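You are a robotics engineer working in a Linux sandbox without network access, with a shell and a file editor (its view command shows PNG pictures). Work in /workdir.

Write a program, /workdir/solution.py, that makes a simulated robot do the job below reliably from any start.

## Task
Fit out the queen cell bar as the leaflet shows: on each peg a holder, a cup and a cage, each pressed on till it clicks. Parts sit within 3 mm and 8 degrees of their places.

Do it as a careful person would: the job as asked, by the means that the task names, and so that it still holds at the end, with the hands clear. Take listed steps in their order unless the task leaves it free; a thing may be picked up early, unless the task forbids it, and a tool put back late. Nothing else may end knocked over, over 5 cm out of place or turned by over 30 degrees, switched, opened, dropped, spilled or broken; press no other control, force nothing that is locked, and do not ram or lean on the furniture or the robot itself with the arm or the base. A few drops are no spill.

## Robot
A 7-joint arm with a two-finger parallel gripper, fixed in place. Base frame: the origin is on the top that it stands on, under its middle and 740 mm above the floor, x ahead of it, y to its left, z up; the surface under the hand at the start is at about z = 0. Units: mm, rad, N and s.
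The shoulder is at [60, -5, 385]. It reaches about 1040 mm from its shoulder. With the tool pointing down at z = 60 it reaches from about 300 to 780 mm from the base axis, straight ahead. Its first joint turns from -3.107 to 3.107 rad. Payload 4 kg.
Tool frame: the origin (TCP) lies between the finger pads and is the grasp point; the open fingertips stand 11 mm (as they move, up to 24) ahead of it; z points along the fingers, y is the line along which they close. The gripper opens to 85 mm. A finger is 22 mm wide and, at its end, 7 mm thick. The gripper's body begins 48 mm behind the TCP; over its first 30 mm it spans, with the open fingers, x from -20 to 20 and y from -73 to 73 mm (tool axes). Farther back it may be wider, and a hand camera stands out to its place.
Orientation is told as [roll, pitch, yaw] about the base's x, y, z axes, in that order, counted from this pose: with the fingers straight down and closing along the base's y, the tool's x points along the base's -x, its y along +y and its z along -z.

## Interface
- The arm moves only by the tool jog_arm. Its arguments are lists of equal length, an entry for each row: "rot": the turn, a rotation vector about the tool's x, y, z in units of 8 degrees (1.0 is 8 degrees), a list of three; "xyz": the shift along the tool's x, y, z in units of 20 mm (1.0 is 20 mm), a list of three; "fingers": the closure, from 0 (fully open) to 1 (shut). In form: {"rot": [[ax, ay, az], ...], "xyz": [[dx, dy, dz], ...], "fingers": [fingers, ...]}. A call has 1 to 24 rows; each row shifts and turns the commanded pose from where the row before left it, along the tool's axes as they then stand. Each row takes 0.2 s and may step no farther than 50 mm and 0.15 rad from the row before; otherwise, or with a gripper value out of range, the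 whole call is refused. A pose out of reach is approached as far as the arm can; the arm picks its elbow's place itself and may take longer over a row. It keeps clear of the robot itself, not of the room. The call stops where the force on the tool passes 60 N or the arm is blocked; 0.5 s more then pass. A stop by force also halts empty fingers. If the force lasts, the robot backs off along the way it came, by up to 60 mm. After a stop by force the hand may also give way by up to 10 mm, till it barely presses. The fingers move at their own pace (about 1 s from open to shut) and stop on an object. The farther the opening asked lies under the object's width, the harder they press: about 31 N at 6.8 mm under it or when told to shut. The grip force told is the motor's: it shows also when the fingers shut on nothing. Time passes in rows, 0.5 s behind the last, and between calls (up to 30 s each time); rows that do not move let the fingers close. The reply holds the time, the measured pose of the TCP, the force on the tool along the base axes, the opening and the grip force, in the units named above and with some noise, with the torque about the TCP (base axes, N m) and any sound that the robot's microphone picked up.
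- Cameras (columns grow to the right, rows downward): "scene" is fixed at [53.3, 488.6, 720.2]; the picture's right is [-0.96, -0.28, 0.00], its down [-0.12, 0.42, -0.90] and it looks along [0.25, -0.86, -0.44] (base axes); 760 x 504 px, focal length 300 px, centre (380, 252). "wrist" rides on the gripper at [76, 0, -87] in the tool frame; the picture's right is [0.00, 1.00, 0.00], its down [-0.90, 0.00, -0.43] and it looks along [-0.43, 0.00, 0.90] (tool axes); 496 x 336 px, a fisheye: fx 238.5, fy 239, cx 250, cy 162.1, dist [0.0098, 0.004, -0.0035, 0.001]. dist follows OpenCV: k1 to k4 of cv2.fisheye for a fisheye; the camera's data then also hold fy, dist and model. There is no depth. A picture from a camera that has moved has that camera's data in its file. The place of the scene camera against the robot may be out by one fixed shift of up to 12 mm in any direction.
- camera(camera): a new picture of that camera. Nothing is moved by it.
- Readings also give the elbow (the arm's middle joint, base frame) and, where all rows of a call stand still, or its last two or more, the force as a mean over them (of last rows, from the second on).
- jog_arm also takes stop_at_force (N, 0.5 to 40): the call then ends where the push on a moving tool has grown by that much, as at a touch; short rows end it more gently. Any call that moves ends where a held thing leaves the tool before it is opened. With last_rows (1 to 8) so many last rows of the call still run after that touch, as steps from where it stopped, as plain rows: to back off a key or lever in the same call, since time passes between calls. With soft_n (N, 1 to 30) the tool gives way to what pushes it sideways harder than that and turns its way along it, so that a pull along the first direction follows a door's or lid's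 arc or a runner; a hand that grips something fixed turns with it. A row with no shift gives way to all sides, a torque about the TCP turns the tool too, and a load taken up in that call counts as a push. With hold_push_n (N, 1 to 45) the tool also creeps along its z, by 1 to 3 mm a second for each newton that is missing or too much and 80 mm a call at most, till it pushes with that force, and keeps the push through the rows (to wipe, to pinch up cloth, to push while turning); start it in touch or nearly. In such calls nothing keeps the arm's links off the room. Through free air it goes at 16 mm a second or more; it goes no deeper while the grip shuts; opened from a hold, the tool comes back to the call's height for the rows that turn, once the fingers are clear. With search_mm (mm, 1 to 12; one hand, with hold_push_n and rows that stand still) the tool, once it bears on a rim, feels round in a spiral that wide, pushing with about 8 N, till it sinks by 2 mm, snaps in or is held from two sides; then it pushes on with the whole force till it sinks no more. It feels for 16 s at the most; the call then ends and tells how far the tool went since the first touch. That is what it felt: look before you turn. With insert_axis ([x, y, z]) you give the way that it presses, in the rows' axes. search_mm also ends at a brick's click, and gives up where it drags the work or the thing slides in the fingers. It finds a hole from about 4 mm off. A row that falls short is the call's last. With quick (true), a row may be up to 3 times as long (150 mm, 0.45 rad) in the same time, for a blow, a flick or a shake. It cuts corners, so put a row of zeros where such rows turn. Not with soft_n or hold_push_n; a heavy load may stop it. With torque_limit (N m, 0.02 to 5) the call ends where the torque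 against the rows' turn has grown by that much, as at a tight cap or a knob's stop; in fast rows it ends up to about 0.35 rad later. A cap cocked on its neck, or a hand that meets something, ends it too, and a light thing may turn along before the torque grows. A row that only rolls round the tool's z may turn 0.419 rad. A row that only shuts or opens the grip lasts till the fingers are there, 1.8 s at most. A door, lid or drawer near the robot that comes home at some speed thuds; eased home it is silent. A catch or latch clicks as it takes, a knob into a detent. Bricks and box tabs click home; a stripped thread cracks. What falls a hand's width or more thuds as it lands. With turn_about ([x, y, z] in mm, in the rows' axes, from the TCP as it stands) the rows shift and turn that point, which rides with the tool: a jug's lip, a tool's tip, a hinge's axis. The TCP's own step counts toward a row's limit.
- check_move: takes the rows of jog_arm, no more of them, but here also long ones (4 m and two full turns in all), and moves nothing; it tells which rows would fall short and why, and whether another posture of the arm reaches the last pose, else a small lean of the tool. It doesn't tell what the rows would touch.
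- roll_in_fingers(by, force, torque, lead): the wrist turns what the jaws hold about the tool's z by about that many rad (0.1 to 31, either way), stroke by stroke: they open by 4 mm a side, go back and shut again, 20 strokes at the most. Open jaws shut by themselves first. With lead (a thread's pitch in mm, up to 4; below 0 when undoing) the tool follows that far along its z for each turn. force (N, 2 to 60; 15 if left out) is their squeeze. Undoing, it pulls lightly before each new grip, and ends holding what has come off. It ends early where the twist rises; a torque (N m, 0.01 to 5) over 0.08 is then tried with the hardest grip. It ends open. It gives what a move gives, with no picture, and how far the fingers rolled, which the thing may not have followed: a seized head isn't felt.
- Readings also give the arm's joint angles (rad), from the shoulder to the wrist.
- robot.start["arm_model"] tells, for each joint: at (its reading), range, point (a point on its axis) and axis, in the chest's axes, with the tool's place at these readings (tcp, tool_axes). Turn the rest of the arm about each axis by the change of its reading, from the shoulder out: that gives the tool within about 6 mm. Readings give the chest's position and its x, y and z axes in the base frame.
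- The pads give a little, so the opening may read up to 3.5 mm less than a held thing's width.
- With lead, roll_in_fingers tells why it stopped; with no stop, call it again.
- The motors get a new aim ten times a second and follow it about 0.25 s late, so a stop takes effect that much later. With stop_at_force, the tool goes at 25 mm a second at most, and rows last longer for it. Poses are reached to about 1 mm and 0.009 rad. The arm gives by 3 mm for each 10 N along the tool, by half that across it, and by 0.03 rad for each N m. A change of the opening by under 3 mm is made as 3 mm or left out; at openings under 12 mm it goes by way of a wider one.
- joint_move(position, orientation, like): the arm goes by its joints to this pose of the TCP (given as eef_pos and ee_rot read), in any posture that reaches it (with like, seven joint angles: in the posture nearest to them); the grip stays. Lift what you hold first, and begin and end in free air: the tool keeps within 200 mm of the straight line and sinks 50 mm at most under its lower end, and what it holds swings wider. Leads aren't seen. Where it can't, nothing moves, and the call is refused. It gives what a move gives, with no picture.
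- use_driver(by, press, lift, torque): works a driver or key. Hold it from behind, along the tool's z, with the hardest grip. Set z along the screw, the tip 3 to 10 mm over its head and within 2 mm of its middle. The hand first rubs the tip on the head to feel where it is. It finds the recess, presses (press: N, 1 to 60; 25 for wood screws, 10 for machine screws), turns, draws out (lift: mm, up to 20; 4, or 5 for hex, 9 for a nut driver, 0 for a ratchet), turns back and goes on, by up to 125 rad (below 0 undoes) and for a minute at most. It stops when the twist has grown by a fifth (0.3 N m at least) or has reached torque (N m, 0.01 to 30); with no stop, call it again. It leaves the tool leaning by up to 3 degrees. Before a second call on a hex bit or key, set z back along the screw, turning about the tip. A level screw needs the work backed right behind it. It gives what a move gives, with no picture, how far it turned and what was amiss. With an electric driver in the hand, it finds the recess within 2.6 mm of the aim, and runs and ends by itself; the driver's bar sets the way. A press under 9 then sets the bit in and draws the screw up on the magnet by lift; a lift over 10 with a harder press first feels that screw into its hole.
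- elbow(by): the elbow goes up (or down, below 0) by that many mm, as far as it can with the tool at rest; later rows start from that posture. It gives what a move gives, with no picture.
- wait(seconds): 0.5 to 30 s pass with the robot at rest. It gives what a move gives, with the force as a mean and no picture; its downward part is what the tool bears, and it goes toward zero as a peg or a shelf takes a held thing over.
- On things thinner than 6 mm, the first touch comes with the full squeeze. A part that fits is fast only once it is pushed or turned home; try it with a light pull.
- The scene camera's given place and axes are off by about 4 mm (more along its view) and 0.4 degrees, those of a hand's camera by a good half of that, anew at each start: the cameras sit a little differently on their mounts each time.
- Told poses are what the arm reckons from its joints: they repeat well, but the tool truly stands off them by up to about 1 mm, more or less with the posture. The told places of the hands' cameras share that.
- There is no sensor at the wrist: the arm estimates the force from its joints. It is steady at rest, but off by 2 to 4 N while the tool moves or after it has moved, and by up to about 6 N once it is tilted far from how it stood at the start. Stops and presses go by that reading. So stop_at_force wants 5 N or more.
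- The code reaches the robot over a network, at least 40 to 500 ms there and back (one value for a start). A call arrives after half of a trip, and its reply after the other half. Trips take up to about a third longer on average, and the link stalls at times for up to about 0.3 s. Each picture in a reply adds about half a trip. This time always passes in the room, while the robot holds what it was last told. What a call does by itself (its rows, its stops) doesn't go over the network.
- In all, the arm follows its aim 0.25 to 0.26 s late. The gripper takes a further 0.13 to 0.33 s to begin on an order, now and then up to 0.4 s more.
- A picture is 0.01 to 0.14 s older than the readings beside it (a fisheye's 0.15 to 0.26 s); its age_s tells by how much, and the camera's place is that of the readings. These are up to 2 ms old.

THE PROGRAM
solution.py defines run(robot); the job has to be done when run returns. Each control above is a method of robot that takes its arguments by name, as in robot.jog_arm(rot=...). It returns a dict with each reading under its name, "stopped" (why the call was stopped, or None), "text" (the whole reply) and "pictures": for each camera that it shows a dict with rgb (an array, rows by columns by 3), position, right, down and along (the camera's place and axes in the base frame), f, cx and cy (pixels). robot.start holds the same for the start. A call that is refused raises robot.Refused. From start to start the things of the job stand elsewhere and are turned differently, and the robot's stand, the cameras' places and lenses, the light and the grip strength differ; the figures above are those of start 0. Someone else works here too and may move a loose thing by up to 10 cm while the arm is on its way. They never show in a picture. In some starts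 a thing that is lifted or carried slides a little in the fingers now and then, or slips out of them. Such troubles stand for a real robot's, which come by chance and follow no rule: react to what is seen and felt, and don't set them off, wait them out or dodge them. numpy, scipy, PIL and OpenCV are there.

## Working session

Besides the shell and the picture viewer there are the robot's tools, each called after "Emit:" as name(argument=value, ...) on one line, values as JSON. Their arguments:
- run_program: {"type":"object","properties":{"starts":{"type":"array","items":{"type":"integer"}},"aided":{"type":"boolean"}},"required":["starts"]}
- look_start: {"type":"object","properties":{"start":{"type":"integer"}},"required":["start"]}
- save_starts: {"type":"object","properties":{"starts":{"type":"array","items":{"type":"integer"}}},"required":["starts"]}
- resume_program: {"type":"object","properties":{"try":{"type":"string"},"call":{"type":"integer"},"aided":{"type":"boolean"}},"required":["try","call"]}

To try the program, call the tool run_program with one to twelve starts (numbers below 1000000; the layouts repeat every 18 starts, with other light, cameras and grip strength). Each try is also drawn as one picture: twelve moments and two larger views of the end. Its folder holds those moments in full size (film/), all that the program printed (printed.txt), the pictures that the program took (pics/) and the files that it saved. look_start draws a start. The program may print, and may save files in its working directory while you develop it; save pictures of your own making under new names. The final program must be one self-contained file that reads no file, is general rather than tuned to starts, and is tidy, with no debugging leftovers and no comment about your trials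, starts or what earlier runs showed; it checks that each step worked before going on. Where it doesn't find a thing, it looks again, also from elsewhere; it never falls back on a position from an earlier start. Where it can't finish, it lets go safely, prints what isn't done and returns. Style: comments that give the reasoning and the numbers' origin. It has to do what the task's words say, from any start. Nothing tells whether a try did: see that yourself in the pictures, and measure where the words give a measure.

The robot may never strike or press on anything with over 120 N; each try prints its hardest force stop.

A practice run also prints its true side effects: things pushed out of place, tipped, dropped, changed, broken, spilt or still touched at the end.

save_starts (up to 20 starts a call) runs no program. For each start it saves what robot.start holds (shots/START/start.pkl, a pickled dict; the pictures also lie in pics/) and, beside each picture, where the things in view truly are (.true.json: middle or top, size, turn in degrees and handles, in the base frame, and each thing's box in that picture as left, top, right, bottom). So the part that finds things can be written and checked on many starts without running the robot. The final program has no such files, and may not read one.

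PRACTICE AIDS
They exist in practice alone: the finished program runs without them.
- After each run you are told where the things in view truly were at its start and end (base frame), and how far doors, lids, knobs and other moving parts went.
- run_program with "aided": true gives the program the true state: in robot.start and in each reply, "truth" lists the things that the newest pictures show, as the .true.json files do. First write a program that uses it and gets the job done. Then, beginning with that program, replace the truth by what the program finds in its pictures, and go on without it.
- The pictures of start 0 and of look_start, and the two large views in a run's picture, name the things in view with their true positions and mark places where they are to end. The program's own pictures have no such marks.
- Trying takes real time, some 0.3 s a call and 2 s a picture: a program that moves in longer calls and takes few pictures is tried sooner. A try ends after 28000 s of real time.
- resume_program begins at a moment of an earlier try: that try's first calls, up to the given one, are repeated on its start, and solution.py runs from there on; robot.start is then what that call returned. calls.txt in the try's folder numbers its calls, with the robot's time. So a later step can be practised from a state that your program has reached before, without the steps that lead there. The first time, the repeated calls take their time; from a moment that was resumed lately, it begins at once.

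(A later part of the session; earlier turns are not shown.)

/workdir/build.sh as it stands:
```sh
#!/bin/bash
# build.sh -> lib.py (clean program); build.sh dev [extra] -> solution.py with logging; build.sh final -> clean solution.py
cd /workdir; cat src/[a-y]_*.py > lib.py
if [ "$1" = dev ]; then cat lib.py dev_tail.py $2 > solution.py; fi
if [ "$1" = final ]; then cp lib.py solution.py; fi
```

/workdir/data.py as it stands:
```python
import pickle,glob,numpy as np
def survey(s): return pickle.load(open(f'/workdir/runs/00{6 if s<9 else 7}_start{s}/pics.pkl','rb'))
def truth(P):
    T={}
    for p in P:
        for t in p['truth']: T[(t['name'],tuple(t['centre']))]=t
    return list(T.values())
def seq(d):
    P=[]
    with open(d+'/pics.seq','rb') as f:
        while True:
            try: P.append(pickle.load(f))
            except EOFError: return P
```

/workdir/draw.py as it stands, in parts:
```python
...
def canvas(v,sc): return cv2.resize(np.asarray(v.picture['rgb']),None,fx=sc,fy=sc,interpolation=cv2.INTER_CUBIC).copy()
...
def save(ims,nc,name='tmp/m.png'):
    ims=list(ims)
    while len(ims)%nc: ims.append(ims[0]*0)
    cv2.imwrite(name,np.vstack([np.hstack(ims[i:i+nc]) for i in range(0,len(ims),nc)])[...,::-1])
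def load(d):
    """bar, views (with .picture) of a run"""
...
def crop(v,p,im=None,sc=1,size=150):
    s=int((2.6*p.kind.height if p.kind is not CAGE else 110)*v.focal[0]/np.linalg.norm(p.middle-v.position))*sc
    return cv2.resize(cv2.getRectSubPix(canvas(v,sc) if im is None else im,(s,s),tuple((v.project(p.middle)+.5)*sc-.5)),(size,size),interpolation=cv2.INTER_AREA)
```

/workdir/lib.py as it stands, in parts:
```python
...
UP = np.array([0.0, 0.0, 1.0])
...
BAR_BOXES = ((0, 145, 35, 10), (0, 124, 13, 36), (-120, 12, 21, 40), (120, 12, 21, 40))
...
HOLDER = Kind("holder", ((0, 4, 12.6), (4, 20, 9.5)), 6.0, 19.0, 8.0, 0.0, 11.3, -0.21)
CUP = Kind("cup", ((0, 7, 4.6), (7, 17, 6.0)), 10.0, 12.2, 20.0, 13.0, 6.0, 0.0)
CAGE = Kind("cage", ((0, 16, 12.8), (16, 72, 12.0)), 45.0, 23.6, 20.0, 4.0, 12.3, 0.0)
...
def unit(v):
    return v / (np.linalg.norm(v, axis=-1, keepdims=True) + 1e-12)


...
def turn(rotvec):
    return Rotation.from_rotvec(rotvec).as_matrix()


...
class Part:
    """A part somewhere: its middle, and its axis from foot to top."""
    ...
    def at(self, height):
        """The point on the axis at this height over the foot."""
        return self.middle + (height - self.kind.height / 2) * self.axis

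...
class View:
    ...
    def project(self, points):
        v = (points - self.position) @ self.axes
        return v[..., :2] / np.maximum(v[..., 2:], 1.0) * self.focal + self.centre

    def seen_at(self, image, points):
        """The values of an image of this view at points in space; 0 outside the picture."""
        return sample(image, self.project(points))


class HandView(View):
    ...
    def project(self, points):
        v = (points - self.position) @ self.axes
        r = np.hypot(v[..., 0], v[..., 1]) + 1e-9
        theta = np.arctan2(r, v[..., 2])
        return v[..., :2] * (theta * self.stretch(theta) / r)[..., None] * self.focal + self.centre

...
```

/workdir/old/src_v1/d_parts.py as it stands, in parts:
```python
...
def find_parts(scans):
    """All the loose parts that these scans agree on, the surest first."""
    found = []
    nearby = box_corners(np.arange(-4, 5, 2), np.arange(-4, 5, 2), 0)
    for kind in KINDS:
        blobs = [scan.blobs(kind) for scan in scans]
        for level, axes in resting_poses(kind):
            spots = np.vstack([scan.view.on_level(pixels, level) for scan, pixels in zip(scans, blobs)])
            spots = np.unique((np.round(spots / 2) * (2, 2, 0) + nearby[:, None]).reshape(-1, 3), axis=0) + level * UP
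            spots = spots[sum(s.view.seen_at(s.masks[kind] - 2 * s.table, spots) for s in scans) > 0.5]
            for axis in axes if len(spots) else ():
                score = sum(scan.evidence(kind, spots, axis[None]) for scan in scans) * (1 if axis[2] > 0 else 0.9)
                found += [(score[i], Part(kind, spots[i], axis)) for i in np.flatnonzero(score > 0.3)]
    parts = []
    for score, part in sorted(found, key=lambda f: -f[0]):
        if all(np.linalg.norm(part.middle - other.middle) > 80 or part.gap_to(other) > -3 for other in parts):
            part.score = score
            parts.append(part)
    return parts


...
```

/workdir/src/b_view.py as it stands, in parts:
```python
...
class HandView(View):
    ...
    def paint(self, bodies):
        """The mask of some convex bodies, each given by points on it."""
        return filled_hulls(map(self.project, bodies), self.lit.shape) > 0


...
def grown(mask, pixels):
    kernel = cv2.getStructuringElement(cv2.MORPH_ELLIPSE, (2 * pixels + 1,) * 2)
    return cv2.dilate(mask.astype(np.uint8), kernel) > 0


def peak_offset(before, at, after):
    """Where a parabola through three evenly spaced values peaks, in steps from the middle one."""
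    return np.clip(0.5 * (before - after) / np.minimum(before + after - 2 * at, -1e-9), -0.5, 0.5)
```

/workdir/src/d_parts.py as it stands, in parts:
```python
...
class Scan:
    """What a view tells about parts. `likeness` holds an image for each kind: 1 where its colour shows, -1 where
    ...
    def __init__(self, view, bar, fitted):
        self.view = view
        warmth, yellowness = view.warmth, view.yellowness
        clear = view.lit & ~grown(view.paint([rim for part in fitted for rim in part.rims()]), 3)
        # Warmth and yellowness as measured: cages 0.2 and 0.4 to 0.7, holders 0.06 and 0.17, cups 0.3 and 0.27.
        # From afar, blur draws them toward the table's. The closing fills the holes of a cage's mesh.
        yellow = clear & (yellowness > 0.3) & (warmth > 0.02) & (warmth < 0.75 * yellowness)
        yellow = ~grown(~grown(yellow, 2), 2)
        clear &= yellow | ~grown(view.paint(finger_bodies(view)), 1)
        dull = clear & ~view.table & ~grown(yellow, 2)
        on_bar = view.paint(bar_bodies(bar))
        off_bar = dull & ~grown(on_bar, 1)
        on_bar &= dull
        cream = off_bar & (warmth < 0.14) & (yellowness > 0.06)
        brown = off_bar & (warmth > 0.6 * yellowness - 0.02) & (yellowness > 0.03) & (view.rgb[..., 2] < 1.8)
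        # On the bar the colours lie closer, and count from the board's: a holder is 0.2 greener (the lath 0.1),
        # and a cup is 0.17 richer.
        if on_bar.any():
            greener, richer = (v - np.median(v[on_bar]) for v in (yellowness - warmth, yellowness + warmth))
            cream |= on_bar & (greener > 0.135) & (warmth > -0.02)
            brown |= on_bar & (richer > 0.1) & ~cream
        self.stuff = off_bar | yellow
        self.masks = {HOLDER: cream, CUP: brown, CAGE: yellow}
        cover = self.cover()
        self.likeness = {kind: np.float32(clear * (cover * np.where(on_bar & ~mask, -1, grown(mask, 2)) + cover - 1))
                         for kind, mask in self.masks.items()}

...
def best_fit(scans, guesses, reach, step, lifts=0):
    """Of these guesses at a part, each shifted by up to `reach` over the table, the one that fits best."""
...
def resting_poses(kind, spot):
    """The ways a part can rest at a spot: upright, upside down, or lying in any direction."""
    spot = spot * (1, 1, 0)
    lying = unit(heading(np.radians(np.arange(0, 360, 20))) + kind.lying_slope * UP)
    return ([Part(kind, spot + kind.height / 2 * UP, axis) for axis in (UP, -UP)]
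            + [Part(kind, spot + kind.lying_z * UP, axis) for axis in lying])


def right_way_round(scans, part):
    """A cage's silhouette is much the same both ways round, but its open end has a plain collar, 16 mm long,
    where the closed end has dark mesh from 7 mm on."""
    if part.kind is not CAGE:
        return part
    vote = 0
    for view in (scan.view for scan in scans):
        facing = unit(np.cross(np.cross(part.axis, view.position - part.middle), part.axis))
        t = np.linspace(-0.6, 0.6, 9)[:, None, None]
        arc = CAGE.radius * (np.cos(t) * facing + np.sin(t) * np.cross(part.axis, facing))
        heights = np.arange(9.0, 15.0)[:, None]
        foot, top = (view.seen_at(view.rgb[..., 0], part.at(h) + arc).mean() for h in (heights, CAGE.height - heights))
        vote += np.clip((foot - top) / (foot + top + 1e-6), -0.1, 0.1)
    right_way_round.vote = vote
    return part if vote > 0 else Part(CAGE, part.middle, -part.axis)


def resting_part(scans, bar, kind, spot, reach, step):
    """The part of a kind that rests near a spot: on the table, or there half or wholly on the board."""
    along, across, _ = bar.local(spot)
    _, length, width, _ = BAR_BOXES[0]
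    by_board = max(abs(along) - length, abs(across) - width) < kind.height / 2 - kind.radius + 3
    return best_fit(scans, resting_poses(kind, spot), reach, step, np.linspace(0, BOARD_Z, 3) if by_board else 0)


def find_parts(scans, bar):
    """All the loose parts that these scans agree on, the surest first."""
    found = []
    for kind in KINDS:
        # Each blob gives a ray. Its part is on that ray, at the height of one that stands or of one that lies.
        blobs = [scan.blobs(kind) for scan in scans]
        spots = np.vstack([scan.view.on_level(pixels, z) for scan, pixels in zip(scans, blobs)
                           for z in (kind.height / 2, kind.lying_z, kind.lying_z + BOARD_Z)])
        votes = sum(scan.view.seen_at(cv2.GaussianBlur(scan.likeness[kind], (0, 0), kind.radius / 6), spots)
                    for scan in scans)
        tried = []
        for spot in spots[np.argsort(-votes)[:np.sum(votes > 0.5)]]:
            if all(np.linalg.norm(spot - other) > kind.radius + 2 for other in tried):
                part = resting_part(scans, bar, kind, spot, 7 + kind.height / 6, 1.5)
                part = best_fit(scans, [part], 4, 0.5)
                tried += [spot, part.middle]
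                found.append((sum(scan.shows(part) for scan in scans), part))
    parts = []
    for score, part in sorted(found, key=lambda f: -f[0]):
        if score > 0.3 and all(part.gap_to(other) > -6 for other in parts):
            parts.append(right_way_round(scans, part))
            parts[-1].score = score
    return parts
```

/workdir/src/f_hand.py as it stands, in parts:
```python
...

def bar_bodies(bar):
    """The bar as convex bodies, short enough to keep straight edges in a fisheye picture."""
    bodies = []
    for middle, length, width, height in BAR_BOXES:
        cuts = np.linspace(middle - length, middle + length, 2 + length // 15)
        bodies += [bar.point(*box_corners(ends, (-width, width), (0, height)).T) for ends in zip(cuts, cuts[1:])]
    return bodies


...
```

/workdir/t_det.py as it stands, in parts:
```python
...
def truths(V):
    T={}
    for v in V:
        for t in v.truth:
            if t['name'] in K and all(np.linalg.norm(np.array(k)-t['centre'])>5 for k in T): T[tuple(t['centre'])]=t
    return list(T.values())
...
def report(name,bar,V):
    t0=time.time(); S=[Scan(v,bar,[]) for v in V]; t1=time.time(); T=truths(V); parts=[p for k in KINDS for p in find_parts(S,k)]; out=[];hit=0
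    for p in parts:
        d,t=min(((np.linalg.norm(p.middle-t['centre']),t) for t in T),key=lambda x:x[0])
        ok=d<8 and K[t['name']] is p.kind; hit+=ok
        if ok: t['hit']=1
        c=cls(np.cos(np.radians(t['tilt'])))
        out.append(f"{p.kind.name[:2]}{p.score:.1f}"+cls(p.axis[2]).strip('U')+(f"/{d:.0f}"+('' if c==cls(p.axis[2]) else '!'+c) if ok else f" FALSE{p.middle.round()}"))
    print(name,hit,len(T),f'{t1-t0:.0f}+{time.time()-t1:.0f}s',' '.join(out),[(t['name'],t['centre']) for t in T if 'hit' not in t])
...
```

```bash
cd /workdir && sed -i 's/parts=\[p for k in KINDS for p in find_parts(S,k)\]/parts=find_parts(S,bar)/' t_det.py && cat > det.sh <<'E'
./build.sh; export OMP_NUM_THREADS=1; (python t_det.py '013*' '012*' > tmp/a.txt & python t_det.py '010*' '011*' > tmp/b.txt; wait; cat tmp/a.txt tmp/b.txt | sed -E 's/ (ho|cu|ca)0\.[3-7][LV]? FALSE\[[^]]*\]//g; s/ (ho|cu|ca)[3-9]\.[0-9][LV]?\/[012]( |$)/ /g;s/ (ho|cu|ca)[3-9]\.[0-9][LV]?\/[012]( |$)/ /g')
E
bash det.sh
```

```text
012_start12 12 12 0+10s ca7.3V/0!U ca6.4V/0!U ca6.0V/0!U ho4.2/0 ca3.4V/0!U cu1.1L FALSE[ 143. -331.    6.] []
012_start13 12 12 0+10s ca7.8V/1!U ca7.1V/0!U ca7.0V/0!U ho6.0/1 ca2.9/1 cu2.5/1 []
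012_start14 12 12 0+9s ca8.0V/1!U ca7.6V/1!U cu5.3/1 ca4.1V/1!U ca2.8V/0!U []
012_start15 12 12 0+10s ca7.8V/1!U ca7.8V/1!U ca5.5V/1!U ca4.9V/1!U cu2.9/2 ho1.1L FALSE[879. 359.  11.] []
012_start16 12 12 0+8s ca7.3V/1!U ca6.7V/1!U ho4.6/1 ca4.5V/1!U cu2.2/1 ho0.9L FALSE[ 868. -215.   11.] []
012_start17 12 12 0+12s ca7.3V/1!U ca6.8V/1!U cu5.3/2 ca5.2V/1!U ca4.8V/3!U ho1.0L FALSE[ 925. -169.   11.] []
013_start0 12 12 0+10s ca5.9L/2 ho5.1L/1 ho1.6L/5 ho0.8L FALSE[ 922. -217.   11.] []
013_start12 12 12 0+9s cu6.2/1 cu4.4/1 cu2.0L/6 cu0.8V FALSE[ 139. -334.    8.] []
013_start16 12 12 0+10s cu5.2L/1 ho4.0/1 ca3.2L/3 cu2.7L/0 cu2.4L/6 ho0.9L FALSE[ 870. -215.   11.] []
013_start9 11 12 0+11s cu6.7L/2 ca6.2V/1!U ho4.8L/3 ho2.5V/5!L ho0.9L FALSE[ 921. -167.   11.] [('cell cup', [-728.0, 125.0, -734.0])]
010_start0 12 12 0+9s ca6.8V/0!U ca6.2V/1!U ca5.3V/1!U cu3.9/1 ca2.9V/1!U ho2.6/1 []
010_start2 12 12 0+11s ca6.8V/0!U ca6.3V/1!U ca4.9/1 ca4.0V/2!U []
010_start3 12 12 0+7s ca7.1V/1!U ca6.6V/1!U ca6.0V/1!U cu5.0/1 ca4.7V/1!U []
010_start4 12 12 0+10s ca7.9V/1!U ca7.7V/1!U ho5.8/2 ca5.5V/1!U cu4.8/3 ho0.9L FALSE[ 927. -266.   11.] []
010_start5 12 12 0+8s ca8.0V/0!U ca7.3V/0!U ca4.9/2 ca4.5V/1!U cu2.9/2 ho2.3/0 ho0.9L FALSE[ 927. -168.   11.] []
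010_start6 12 12 0+12s ca7.5V/1!U ca7.1V/1!U ca6.7V/1!U ho3.4/1 ho2.2/1 cu0.9L FALSE[ 872. -211.    6.] []
011_start10 12 12 0+11s ca7.6V/1!U ca6.7V/1!U ho5.6/1 ca3.7V/1!U ho1.1L FALSE[ 930. -268.   11.] ho0.8L FALSE[518. 364.  11.] cu0.8L FALSE[ 912. -263.    6.] []
011_start11 12 12 0+13s ca7.3V/1!U ca6.9V/1!U ca6.8V/0!U ca6.4V/1!U ho5.2/1 []
011_start2 12 12 0+10s ca6.8V/1!U ca6.2V/1!U ca5.0/1 ca3.9V/7!U []
011_start7 12 12 0+8s ca6.5V/3!U ca5.6V/0!U ca3.3V/0!U []
011_start8 12 12 0+12s ca7.6V/1!U ca7.4V/0!U ca7.0V/0!U ca5.8V/1!U cu2.5/1 []
011_start9 12 12 0+11s ca7.9V/1!U ca7.4V/1!U ca7.3V/1!U ca7.1V/1!U ho5.0/1 cu3.2/1 ho0.9L FALSE[ 920. -167.   11.] []
```

```bash
cd /workdir && python - <<'E'
s=open('/workdir/src/d_parts.py').read()
a=s.index('def right_way_round'); b=s.index('def resting_part')
s=s[:a]+'''def collar_contrast(view, cage):
    """How much brighter a cage is 12 mm from its foot than at 4 and 20 mm. The open end has a plain collar that is
    16 mm long, so that this is positive there. At the closed end the darker mesh begins after 7 mm."""
    facing = unit(np.cross(np.cross(cage.axis, view.position - cage.middle), cage.axis))
    t = np.linspace(-0.6, 0.6, 9)[:, None, None]
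    arc = CAGE.radius * (np.cos(t) * facing + np.sin(t) * np.cross(cage.axis, facing))
    end, band, mesh = (view.seen_at(view.rgb[..., 0], cage.at(np.linspace([h - 2], [h + 2], 5)) + arc).mean()
                       for h in (4, 12, 20))
    return (2 * band - end - mesh) / (band + 0.1)


def examined(scans, bar, part):
    """The part as it truly rests, from close views of it."""
    part = resting_part(scans, bar, part.kind, part.middle, 9, 1)
    if abs(part.axis[2]) < 0.9:
        # A cage is long enough to lie with one end on the board.
        slopes = np.arange(-0.3, 0.31, 0.06) if part.kind is CAGE else [0]
        axes = [turn(yaw * UP) @ unit(part.axis + slope * UP) for yaw in np.arange(-0.2, 0.21, 0.04) for slope in slopes]
        part = best_fit(scans, [Part(part.kind, part.middle, axis) for axis in axes], 3, 0.5, np.arange(-3, 4))
    flipped = Part(part.kind, part.middle, -part.axis)
    examined.vote = [collar_contrast(s.view, part) - collar_contrast(s.view, flipped) for s in scans]
    if part.kind is CAGE and sum(collar_contrast(s.view, flipped) - collar_contrast(s.view, part) for s in scans) > 0:
        return flipped
    return part


'''+s[b:]
s=s.replace("parts.append(right_way_round(scans, part))","parts.append(part)")
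open('/workdir/src/d_parts.py','w').write(s)
E
./build.sh; cat > t_ex.py <<'E'
from t_det import *
ims=[]
for d in sys.argv[1:]:
    bar,V=load(d); S=[Scan(v,bar,[]) for v in V if v.who.endswith('experiment>look_from>look') and v.position[2]>250]
    parts=find_parts(S,bar); T=truths([s.view for s in S])
    for p in parts:
        C=[Scan(v,bar,[]) for v in V if v.who.endswith('experiment>look') and np.linalg.norm((v.tool_position-50*v.tool_axes[:,0]-p.middle)[:2])<12]
        if not C: print('  none',p.kind.name,p.middle,round(p.score,1)); continue
        t=min(T,key=lambda t:np.linalg.norm(p.middle-t['centre']))
        r=resting_part(C,bar,p.kind,p.middle,9,1); sc=best_fit.scores; ax=np.array([g.axis for g in resting_poses(p.kind,p.middle)])
        q=examined(C,bar,p)
        print(p.kind.name,round(p.score,1),t['centre'],t['tilt'],'err',q.middle-t['centre'],'tilt',round(np.degrees(np.arccos(q.axis[2]))),'survey',round(np.degrees(np.arccos(np.clip(p.axis@q.axis,-1,1)))),'best',round(sc.max()),'margin',round(sc.max()-sc[ax@r.axis<0.5].max(),1),[round(c.view.position[2]) for c in C],np.array(examined.vote) if p.kind is CAGE else '')
        for c in (C*3)[:3]:
            im=canvas(c.view,4); part(im,c.view,q,4); 
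            cv2.circle(im,tuple(((c.view.project(q.at(0))+.5)*4).astype(int)),3,(0,0,255),-1)
            ims.append(crop(c.view,q,im,4,125))
save(ims,12)
E
python t_ex.py 013_start0 013_start9 013_start12 013_start16
```

```text
cup 4.1 [483.0, -11.0, 6.0] 90 err [-0.41 -0.04  0.  ] tilt 90 survey 2 best 672 margin 26.7 [184, 183, 183] 
cage 4.1 [477.0, -40.0, 12.0] 91 err [ 0.89 -0.04  0.3 ] tilt 90 survey 7 best 6106 margin 44.5 [183, 182, 183] [0.47 0.35 0.3 ]
cup 4.0 [581.0, 16.0, 6.0] 90 err [-0.83  0.47  0.  ] tilt 90 survey 160 best 657 margin 27.3 [184, 182, 183] 
cage 3.9 [504.0, 160.0, 12.0] 91 err [-0.09  0.55  0.3 ] tilt 90 survey 7 best 5970 margin 22.0 [184, 183, 183] [0.41 0.32 0.28]
cage 3.3 [412.0, 256.0, 12.0] 90 err [-0.43  1.25  0.3 ] tilt 90 survey 2 best 6327 margin 62.8 [183, 183, 184] [0.45 0.32 0.39]
cup 3.2 [629.0, -19.0, 9.0] 180 err [-0.12 -0.64 -0.5 ] tilt 180 survey 0 best 525 margin 55.5 [183, 183, 183] 
holder 3.1 [522.0, -37.0, 11.0] 102 err [-0.63  0.33 -0.7 ] tilt 102 survey 13 best 1625 margin 125.3 [184, 183, 183] 
holder 3.1 [551.0, 140.0, 11.0] 102 err [-0.33 -0.27  0.3 ] tilt 102 survey 4 best 1864 margin 99.1 [184, 182, 183] 
cup 2.7 [531.0, 112.0, 6.0] 90 err [ 0.72 -1.08  2.  ] tilt 90 survey 9 best 599 margin 4.6 [183, 182, 183] 
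cage 2.5 [582.0, 118.0, 12.0] 91 err [-0.51  0.05  1.3 ] tilt 93 survey 8 best 6241 margin 23.0 [184, 182, 183] [0.44 0.5  0.26]
holder 1.5 [588.0, -131.0, 11.0] 102 err [ 0.11 -0.87  0.3 ] tilt 102 survey 128 best 914 margin 53.3 [293, 303, 223] 
  none holder [ 922.14 -216.84   11.3 ] 0.8
cage 5.1 [576.0, 8.0, 12.0] 90 err [-1.25 -0.65  0.3 ] tilt 90 survey 2 best 6079 margin 44.8 [181, 182, 182] [0.41 0.42 0.42]
cup 4.8 [467.0, 137.0, 15.0] 90 err [-2.76  2.79  4.  ] tilt 90 survey 175 best 252 margin 3.5 [181, 182, 181] 
holder 4.8 [616.0, 204.0, 11.0] 102 err [-0.01 -0.32 -0.7 ] tilt 102 survey 7 best 1880 margin 228.1 [182, 183, 182] 
cage 4.7 [475.0, 42.0, 12.0] 90 err [-0.3   0.23  1.3 ] tilt 93 survey 4 best 6181 margin 48.4 [181, 182, 181] [0.6  0.53 0.43]
  none holder [772.17 158.38  10.  ] 4.2
cage 3.7 [530.0, 230.0, 36.0] 0 err [-1.07 -0.31  0.  ] tilt 0 survey 0 best 6445 margin 101.6 [183, 184, 183] [0.27 0.36 0.21]
cup 3.5 [425.0, 187.0, 6.0] 90 err [-0.84 -1.06  1.  ] tilt 90 survey 2 best 625 margin 41.5 [181, 182, 181] 
cage 3.5 [382.0, 4.0, 12.0] 90 err [-1.33 -0.41  0.3 ] tilt 93 survey 8 best 5732 margin 9.9 [181, 181, 181] [-0.4  -0.59 -0.47]
cup 2.8 [458.0, -38.0, 6.0] 90 err [-0.97 -0.26  1.  ] tilt 90 survey 7 best 487 margin 15.9 [252, 243, 182] 
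holder 2.3 [502.0, 38.0, 11.0] 102 err [-1.79  0.34  0.3 ] tilt 102 survey 13 best 1994 margin 125.1 [181, 182, 182] 
  none holder [ 921.37 -167.05   11.3 ] 0.9
holder 4.7 [371.0, 189.0, 11.0] 102 err [-0.35  0.47 -0.7 ] tilt 102 survey 2 best 1682 margin 223.7 [189, 188, 188] 
cup 4.5 [545.0, 360.0, 9.0] 0 err [-0.03 -0.85 -0.5 ] tilt 0 survey 0 best 617 margin 87.5 [189, 189, 188] 
cage 4.0 [450.0, 262.0, 12.0] 91 err [-1.   -0.39  0.3 ] tilt 90 survey 0 best 5972 margin 58.2 [189, 189, 188] [0.44 0.42 0.49]
holder 3.7 [331.0, 367.0, 11.0] 102 err [-0.4  -0.08 -0.7 ] tilt 102 survey 9 best 1749 margin 189.2 [188, 189, 188] 
cage 3.7 [208.0, 203.0, 12.0] 90 err [-0.64 -1.84 -2.7 ] tilt 93 survey 172 best 1718 margin 3.3 [188] [-0.41]
cup 3.5 [492.0, 334.0, 6.0] 79 err [-0.31  0.24  0.  ] tilt 90 survey 7 best 573 margin 29.9 [189, 189, 189] 
cup 3.4 [424.0, 191.0, 9.0] 0 err [-0.68 -0.09 -0.5 ] tilt 0 survey 0 best 547 margin 96.0 [189, 189, 188] 
holder 3.4 [241.0, 418.0, 10.0] 0 err [ 0.43 -0.51  0.  ] tilt 0 survey 0 best 1860 margin 355.8 [188, 188, 188] 
cage 3.0 [570.0, 336.0, 12.0] 90 err [-0.1   0.56  0.3 ] tilt 90 survey 7 best 5591 margin 3.4 [189, 190, 189] [0.55 0.43 0.46]
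cage 2.6 [317.0, 506.0, 12.0] 91 err [-0.13 -0.07  0.3 ] tilt 90 survey 2 best 6242 margin 49.9 [188, 188, 188] [0.5  0.53 0.53]
holder 2.2 [454.0, 233.0, 11.0] 102 err [-0.19  1.37  0.3 ] tilt 102 survey 11 best 1804 margin 65.9 [188, 189, 188] 
cup 1.4 [509.0, 169.0, 6.0] 90 err [ 4.32 -2.92  0.  ] tilt 90 survey 15 best 364 margin 2.7 [309, 309, 238] 
  none cup [ 138.94 -334.43    8.5 ] 0.8
  none holder [746.02 855.37  11.3 ] 0.7
  none cup [ 140.26 -323.68    8.5 ] 0.7
  none holder [876.39 428.48  11.3 ] 0.6
cage 4.6 [412.0, 9.0, 12.0] 90 err [0.46 0.75 0.3 ] tilt 90 survey 5 best 6162 margin 11.6 [185, 185, 185] [0.58 0.57 0.39]
cage 4.5 [315.0, 13.0, 12.0] 90 err [0.97 1.02 1.3 ] tilt 90 survey 5 best 1924 margin 3.6 [186] [0.44]
holder 3.9 [417.0, 183.0, 11.0] 102 err [-0.16 -0.1  -0.7 ] tilt 102 survey 7 best 1774 margin 194.8 [185, 185, 185] 
cup 3.5 [560.0, -25.0, 6.0] 90 err [ 0.8  -0.15  0.  ] tilt 90 survey 2 best 528 margin 36.5 [215, 215, 186] 
cage 3.3 [405.0, 117.0, 17.0] 99 err [0.97 0.59 0.3 ] tilt 100 survey 14 best 5505 margin 27.7 [186, 186, 185] [0.55 0.49 0.55]
  none holder [867.01  -8.96  10.  ] 3.2
holder 3.0 [275.0, 203.0, 11.0] 102 err [ 0.72  0.83 -0.7 ] tilt 102 survey 4 best 1654 margin 130.0 [184, 185, 185] 
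holder 2.7 [601.0, -70.0, 11.0] 102 err [ 0.73  0.13 -1.7 ] tilt 102 survey 4 best 954 margin 79.1 [296, 296, 207] 
cage 2.5 [322.0, 198.0, 12.0] 90 err [-0.43 -0.1  -0.7 ] tilt 90 survey 169 best 5583 margin 26.3 [185, 185, 184] [-0.43 -0.59 -0.51]
cup 2.1 [306.0, 243.0, 6.0] 90 err [-0.03  0.12  0.  ] tilt 90 survey 2 best 617 margin 38.9 [185, 185, 185] 
cup 2.0 [510.0, -71.0, 6.0] 90 err [-0.38  0.47  0.  ] tilt 90 survey 2 best 371 margin 21.7 [276, 285, 196] 
cup 1.7 [557.0, -85.0, 6.0] 80 err [-0.37 -0.61 -1.  ] tilt 90 survey 71 best 314 margin 1.7 [306, 307, 236] 
  none holder [ 869.53 -214.84   11.3 ] 0.9
```

View /workdir/tmp/m.png

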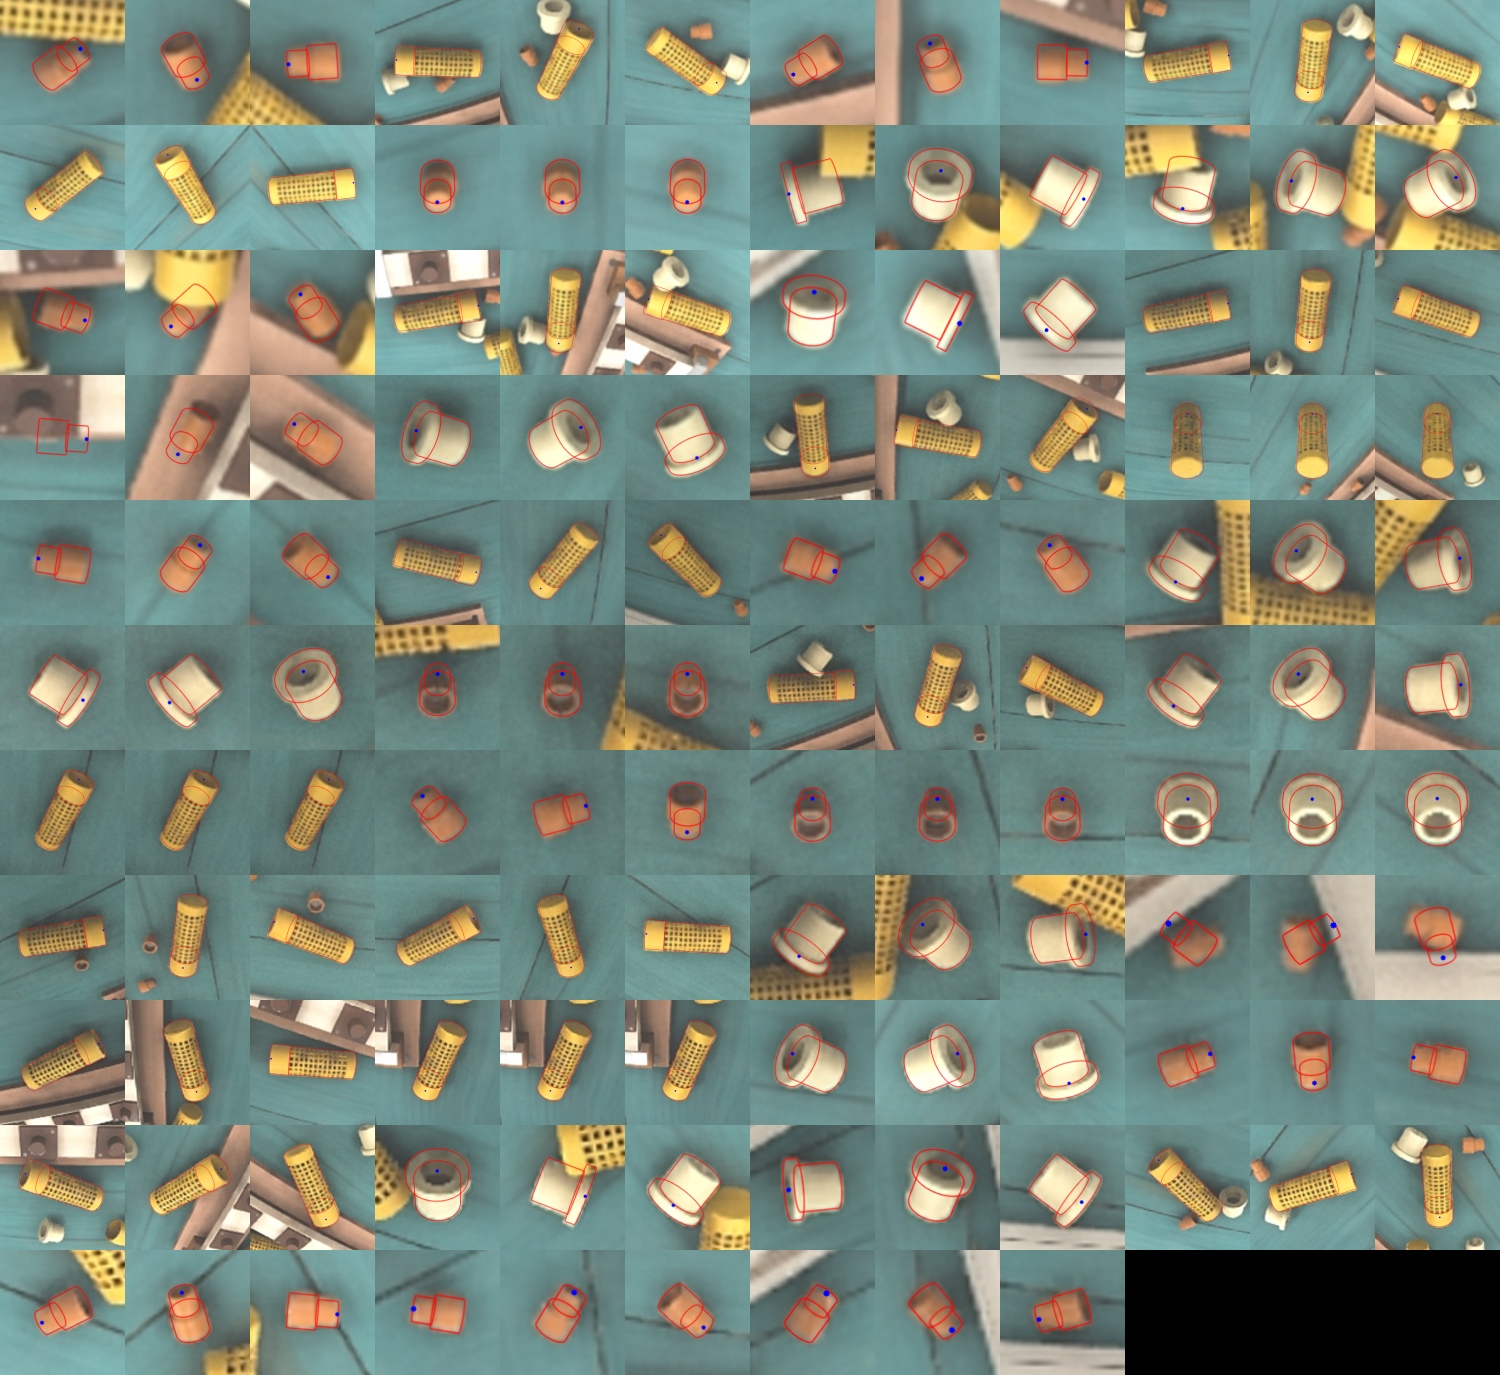

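```bash
cd /workdir && cat > t_m.py <<'E'
from draw import *
ims=[]
for d,c in (('013_start12',(509,169,6)),('013_start9',(467,137,15)),('013_start16',(557,-85,6))):
    bar,V=load(d); p=Part(CUP,np.array(c,float),UP)
    for v in V:
        if v.who.endswith('experiment>look') and np.linalg.norm((v.tool_position-50*v.tool_axes[:,0]-c)[:2])<6:
            s=Scan(v,bar,[]); ims+=[crop(v,p),crop(v,p,np.uint8(np.dstack([s.likeness[CUP]*127+128]*3))),crop(v,p,np.uint8(np.dstack([np.clip(v.warmth*700,0,255)]*3)))]
            print(v.seen_at(np.dstack([v.warmth,v.yellowness,v.rgb[...,2]]),np.array([c,np.array(c)+(12,-18,10)])))
save(ims,9)
E
python t_m.py
```

```text
[[0.35 0.3  1.18]
 [0.07 0.09 2.39]]
[[0.39 0.34 1.27]
 [0.07 0.08 2.31]]
[[0.41 0.4  1.12]
 [0.07 0.09 2.34]]
[[0.22 0.09 1.28]
 [0.15 0.07 1.14]]
[[0.4  0.35 1.38]
 [0.17 0.12 1.28]]
[[0.41 0.39 1.26]
 [0.17 0.11 1.24]]
[[ 0.35  0.32  1.11]
 [-0.03  0.04  1.89]]
[[0.38 0.34 1.06]
 [0.07 0.06 2.31]]
[[0.39 0.36 1.12]
 [0.06 0.06 2.34]]
```

View /workdir/tmp/m.png

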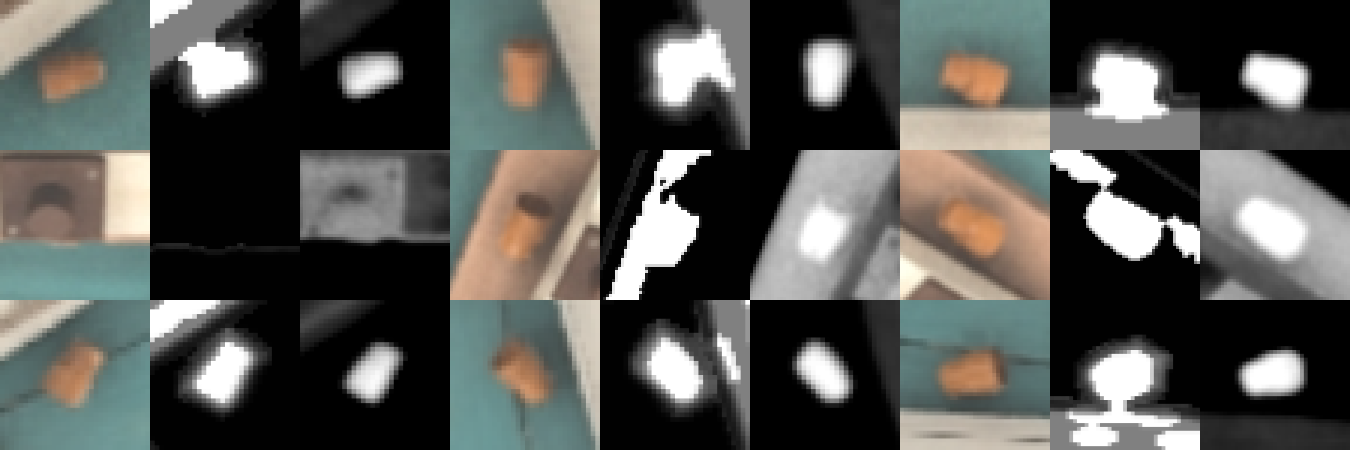

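```bash
cd /workdir && python - <<'E'
s=open('/workdir/src/d_parts.py').read()
s=s.replace('''        brown = off_bar & (warmth > 0.6 * yellowness - 0.02) & (yellowness > 0.03) & (view.rgb[..., 2] < 1.8)
''','''        brown = off_bar & (warmth > 0.12) & (warmth > 0.7 * yellowness)
''')
s=s.replace('''            greener, richer = (v - np.median(v[on_bar]) for v in (yellowness - warmth, yellowness + warmth))
            cream |= on_bar & (greener > 0.135) & (warmth > -0.02)
            brown |= on_bar & (richer > 0.1) & ~cream
''','''            redder, richer = (v - np.percentile(v[on_bar], 75) for v in (warmth - yellowness, warmth + yellowness))
            cream |= on_bar & (redder < -0.155) & (warmth > -0.02)
            brown |= on_bar & (richer > 0.1) & ~cream
''')
s=s.replace("a holder is 0.2 greener (the lath 0.1)","a holder is 0.2 less red (the lath 0.1)")
s=s.replace("        yellow = ~grown(~grown(yellow, 2), 2)\n","        yellow = closed(yellow)\n")
s=s.replace("{HOLDER: cream, CUP: brown, CAGE: yellow}","{HOLDER: closed(cream), CUP: closed(brown), CAGE: yellow}")
s=s.replace('''        self.likeness = {kind: np.float32(clear * (cover * np.where(on_bar & ~mask, -1, grown(mask, 2)) + cover - 1))
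''','''        bare_bar = 0.8 * view.paint(bar_bodies(bar, BAR_BOXES[1:])) - 1       # the lath may hide a part
        self.likeness = {kind: np.float32(clear * (cover * np.where(on_bar & ~mask, bare_bar, grown(mask, 2)) + cover - 1))
''')
open('/workdir/src/d_parts.py','w').write(s)
s=open('/workdir/src/b_view.py').read()
s=s.replace('''def peak_offset''','''def closed(mask):
    """The mask with its small holes filled."""
    return ~grown(~grown(mask, 2), 2)


def peak_offset''')
open('/workdir/src/b_view.py','w').write(s)
s=open('/workdir/src/f_hand.py').read()
s=s.replace("def bar_bodies(bar):","def bar_bodies(bar, boxes=BAR_BOXES):").replace("for middle, length, width, height in BAR_BOXES:","for middle, length, width, height in boxes:")
open('/workdir/src/f_hand.py','w').write(s)
E
bash det.sh; python t_ex.py 013_start0 013_start9 013_start12 013_start16 | grep cup
```

```text
012_start12 12 12 0+9s ca6.0/0 ho4.2/0 ho3.2/1 cu1.2L FALSE[464. 430.  16.] cu1.1L FALSE[292. 229.  16.] []
012_start13 12 12 0+11s cu6.0/1 cu5.8/1 ca2.9V/1!U cu2.2/2 cu1.6L FALSE[583. 125.  16.] cu1.4L FALSE[318. 104.  16.] []
012_start14 12 12 0+10s ho6.1/0 cu4.4/1 ca2.8/0 cu2.1L FALSE[632. 125.  16.] cu1.7L FALSE[367. 104.  16.] []
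012_start15 12 12 0+10s ca7.8/1 ca5.5V/1!U cu2.7/2 cu2.5L FALSE[466. 361.  16.] cu1.6L FALSE[293. 158.  16.] ho1.1L FALSE[879. 359.  11.] []
012_start16 12 12 0+9s cu6.9/1 ho5.7/1 cu2.2/1 cu2.2L FALSE[582.  76.  16.] cu1.6L FALSE[318.  56.  16.] ho0.9L FALSE[ 868. -215.   11.] []
012_start17 12 12 0+12s ho5.9/1 ca5.2V/1!U ca4.8/3 cu1.4L FALSE[369. 125.  16.] ho1.0L FALSE[ 925. -169.   11.] []
013_start0 12 12 0+10s ca5.9L/2 ho5.1L/1 cu2.2L FALSE[633.  76.  16.] cu1.6L FALSE[367.  54.  16.] ho1.6L/5 ho0.9L FALSE[ 922. -217.   11.] []
013_start12 12 12 0+10s cu6.2/1 ca4.4L/0 cu2.3L/4 cu1.1L FALSE[464. 431.  16.] cu1.0L FALSE[480. 414.  16.] cu1.0L FALSE[293. 228.  16.] []
013_start16 12 12 0+10s cu5.3L/1 ho4.0/1 ca3.2L/3 cu2.7L/0 cu2.1L FALSE[583.  77.  16.] cu1.8L FALSE[318.  55.  16.] ho0.9L FALSE[ 870. -215.   11.] []
013_start9 10 12 0+12s cu6.3L/1 ho4.8L/3 ho2.5L FALSE[487. -89.  11.] cu1.5L FALSE[367. 104.  16.] cu1.4L FALSE[632. 126.  16.] ho0.9L FALSE[ 921. -167.   11.] [('cup holder', [487.0, -79.0, 11.0]), ('cell cup', [-728.0, 125.0, -734.0])]
010_start0 12 12 0+10s ca6.2/1 cu4.7/1 ca2.9/1 ho2.6/1 cu2.0L FALSE[633.  76.  16.] cu1.7L FALSE[367.  54.  16.] []
010_start2 12 12 0+11s cu5.9/1 ho4.9/0 ho3.5/1 cu1.3L FALSE[583. -23.  16.] cu1.1L FALSE[319. -46.  16.] []
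010_start3 12 12 0+8s ca6.6/1 cu5.8/1 cu3.9/1 cu2.1L FALSE[393. 501.  16.] cu1.6L FALSE[222. 298.  16.] []
010_start4 12 12 0+11s cu7.1/2 ho5.2/2 ca3.1/2 cu2.5L FALSE[634.  27.  16.] cu1.4L FALSE[369.   5.  16.] ho0.9L FALSE[ 926. -266.   11.] []
010_start5 12 12 0+9s ho5.6/1 cu4.5/3 cu2.9/1 cu2.5L FALSE[633. 125.  16.] ho2.3/0 cu1.7L FALSE[368. 104.  16.] ho0.9L FALSE[ 927. -168.   11.] []
010_start6 12 12 0+13s cu7.1/1 ho5.9/1 cu2.9/1 cu2.3L FALSE[582.  75.  16.] ho2.2/1 cu1.6L FALSE[317.  54.  16.] ho0.8L FALSE[ 874. -216.   11.] []
011_start10 12 12 0+12s cu6.7/1 ho5.6/1 ca3.7/1 cu2.4L FALSE[632.  26.  16.] cu1.5L FALSE[367.   5.  16.] ho1.1L FALSE[ 930. -268.   11.] ho0.8L FALSE[518. 364.  11.] []
011_start11 12 12 0+13s ca6.9/1 ho5.9/0 cu3.5/1 cu1.8L FALSE[583.  26.  16.] cu1.4L FALSE[317.   5.  16.] []
011_start2 12 12 0+11s ho5.6/1 ho4.7/1 ca3.9V/7!U cu1.3L FALSE[583. -23.  16.] cu1.1L FALSE[318. -24.  16.] []
011_start7 12 12 0+9s ca6.5/3 ca5.6V/0!U cu3.8/2 cu1.3L FALSE[632.  26.  16.] cu1.1L FALSE[368.   4.  16.] []
011_start8 12 12 0+11s ho7.2/2 ca5.8/1 cu2.3/1 cu1.7L FALSE[632.  25.  16.] cu1.6L FALSE[632.   4.  16.] cu1.2L FALSE[367.   4.  16.] []
011_start9 12 12 0+13s ca7.1/1 ho5.0/1 cu3.0/1 cu1.5L FALSE[367. 104.  16.] cu1.4L FALSE[632. 125.  16.] ho0.9L FALSE[ 920. -167.   11.] []
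cup 4.1 [483.0, -11.0, 6.0] 90 err [-0.39 -0.04  0.  ] tilt 90 survey 2 best 671 margin 26.6 [184, 183, 183] 
cup 3.9 [581.0, 16.0, 6.0] 90 err [-0.53  0.51  1.  ] tilt 90 survey 160 best 655 margin 26.8 [184, 182, 183] 
cup 3.6 [629.0, -19.0, 9.0] 180 err [-0.14  0.22 -0.5 ] tilt 180 survey 0 best 530 margin 46.9 [183, 183, 183] 
cup 2.7 [531.0, 112.0, 6.0] 90 err [ 0.54 -0.82  1.  ] tilt 90 survey 5 best 596 margin 7.5 [183, 182, 183] 
  none cup [632.33  54.93  16.  ] 1.9
  none cup [367.58  55.05  16.  ] 1.6
cup 3.6 [425.0, 187.0, 6.0] 90 err [-1.18 -0.87  1.  ] tilt 90 survey 2 best 632 margin 42.8 [181, 182, 181] 
cup 2.8 [458.0, -38.0, 6.0] 90 err [-0.89 -0.44  1.  ] tilt 90 survey 7 best 488 margin 17.8 [252, 243, 182] 
cup 2.6 [467.0, 137.0, 15.0] 90 err [-1.21 -0.33  1.  ] tilt 90 survey 5 best 323 margin 2.8 [181, 182, 181] 
  none cup [366.9  123.56  16.  ] 1.5
  none cup [631.01 104.21  16.  ] 1.4
cup 4.3 [545.0, 360.0, 9.0] 0 err [-0.1  -0.62 -0.5 ] tilt 0 survey 0 best 601 margin 103.3 [189, 189, 188] 
cup 3.5 [492.0, 334.0, 6.0] 79 err [-0.6  0.4  0. ] tilt 90 survey 7 best 565 margin 26.9 [189, 189, 189] 
cup 3.4 [424.0, 191.0, 9.0] 0 err [-0.75 -0.01 -0.5 ] tilt 0 survey 0 best 521 margin 107.3 [189, 189, 188] 
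cup 1.5 [509.0, 169.0, 6.0] 90 err [ 0.99 -1.71  0.  ] tilt 90 survey 149 best 353 margin 10.1 [309, 309, 238] 
  none cup [292.8  227.48   6.  ] 1.0
  none cup [478.98 414.75  16.  ] 0.7
  none cup [463.47 430.36  16.  ] 0.6
cup 3.5 [560.0, -25.0, 6.0] 90 err [ 0.98 -0.03  0.  ] tilt 90 survey 2 best 530 margin 37.9 [215, 215, 186] 
cup 2.1 [306.0, 243.0, 6.0] 90 err [-0.45  0.1  -1.  ] tilt 90 survey 2 best 615 margin 37.1 [185, 185, 185] 
cup 2.0 [510.0, -71.0, 6.0] 90 err [-0.29  0.75  0.  ] tilt 90 survey 5 best 370 margin 21.6 [276, 285, 196] 
cup 1.8 [557.0, -85.0, 6.0] 80 err [-0.56 -0.97 -1.  ] tilt 90 survey 149 best 314 margin 2.0 [306, 307, 236] 
  none cup [581.95  75.85  16.  ] 1.7
  none cup [317.4   55.45  11.  ] 1.6
```

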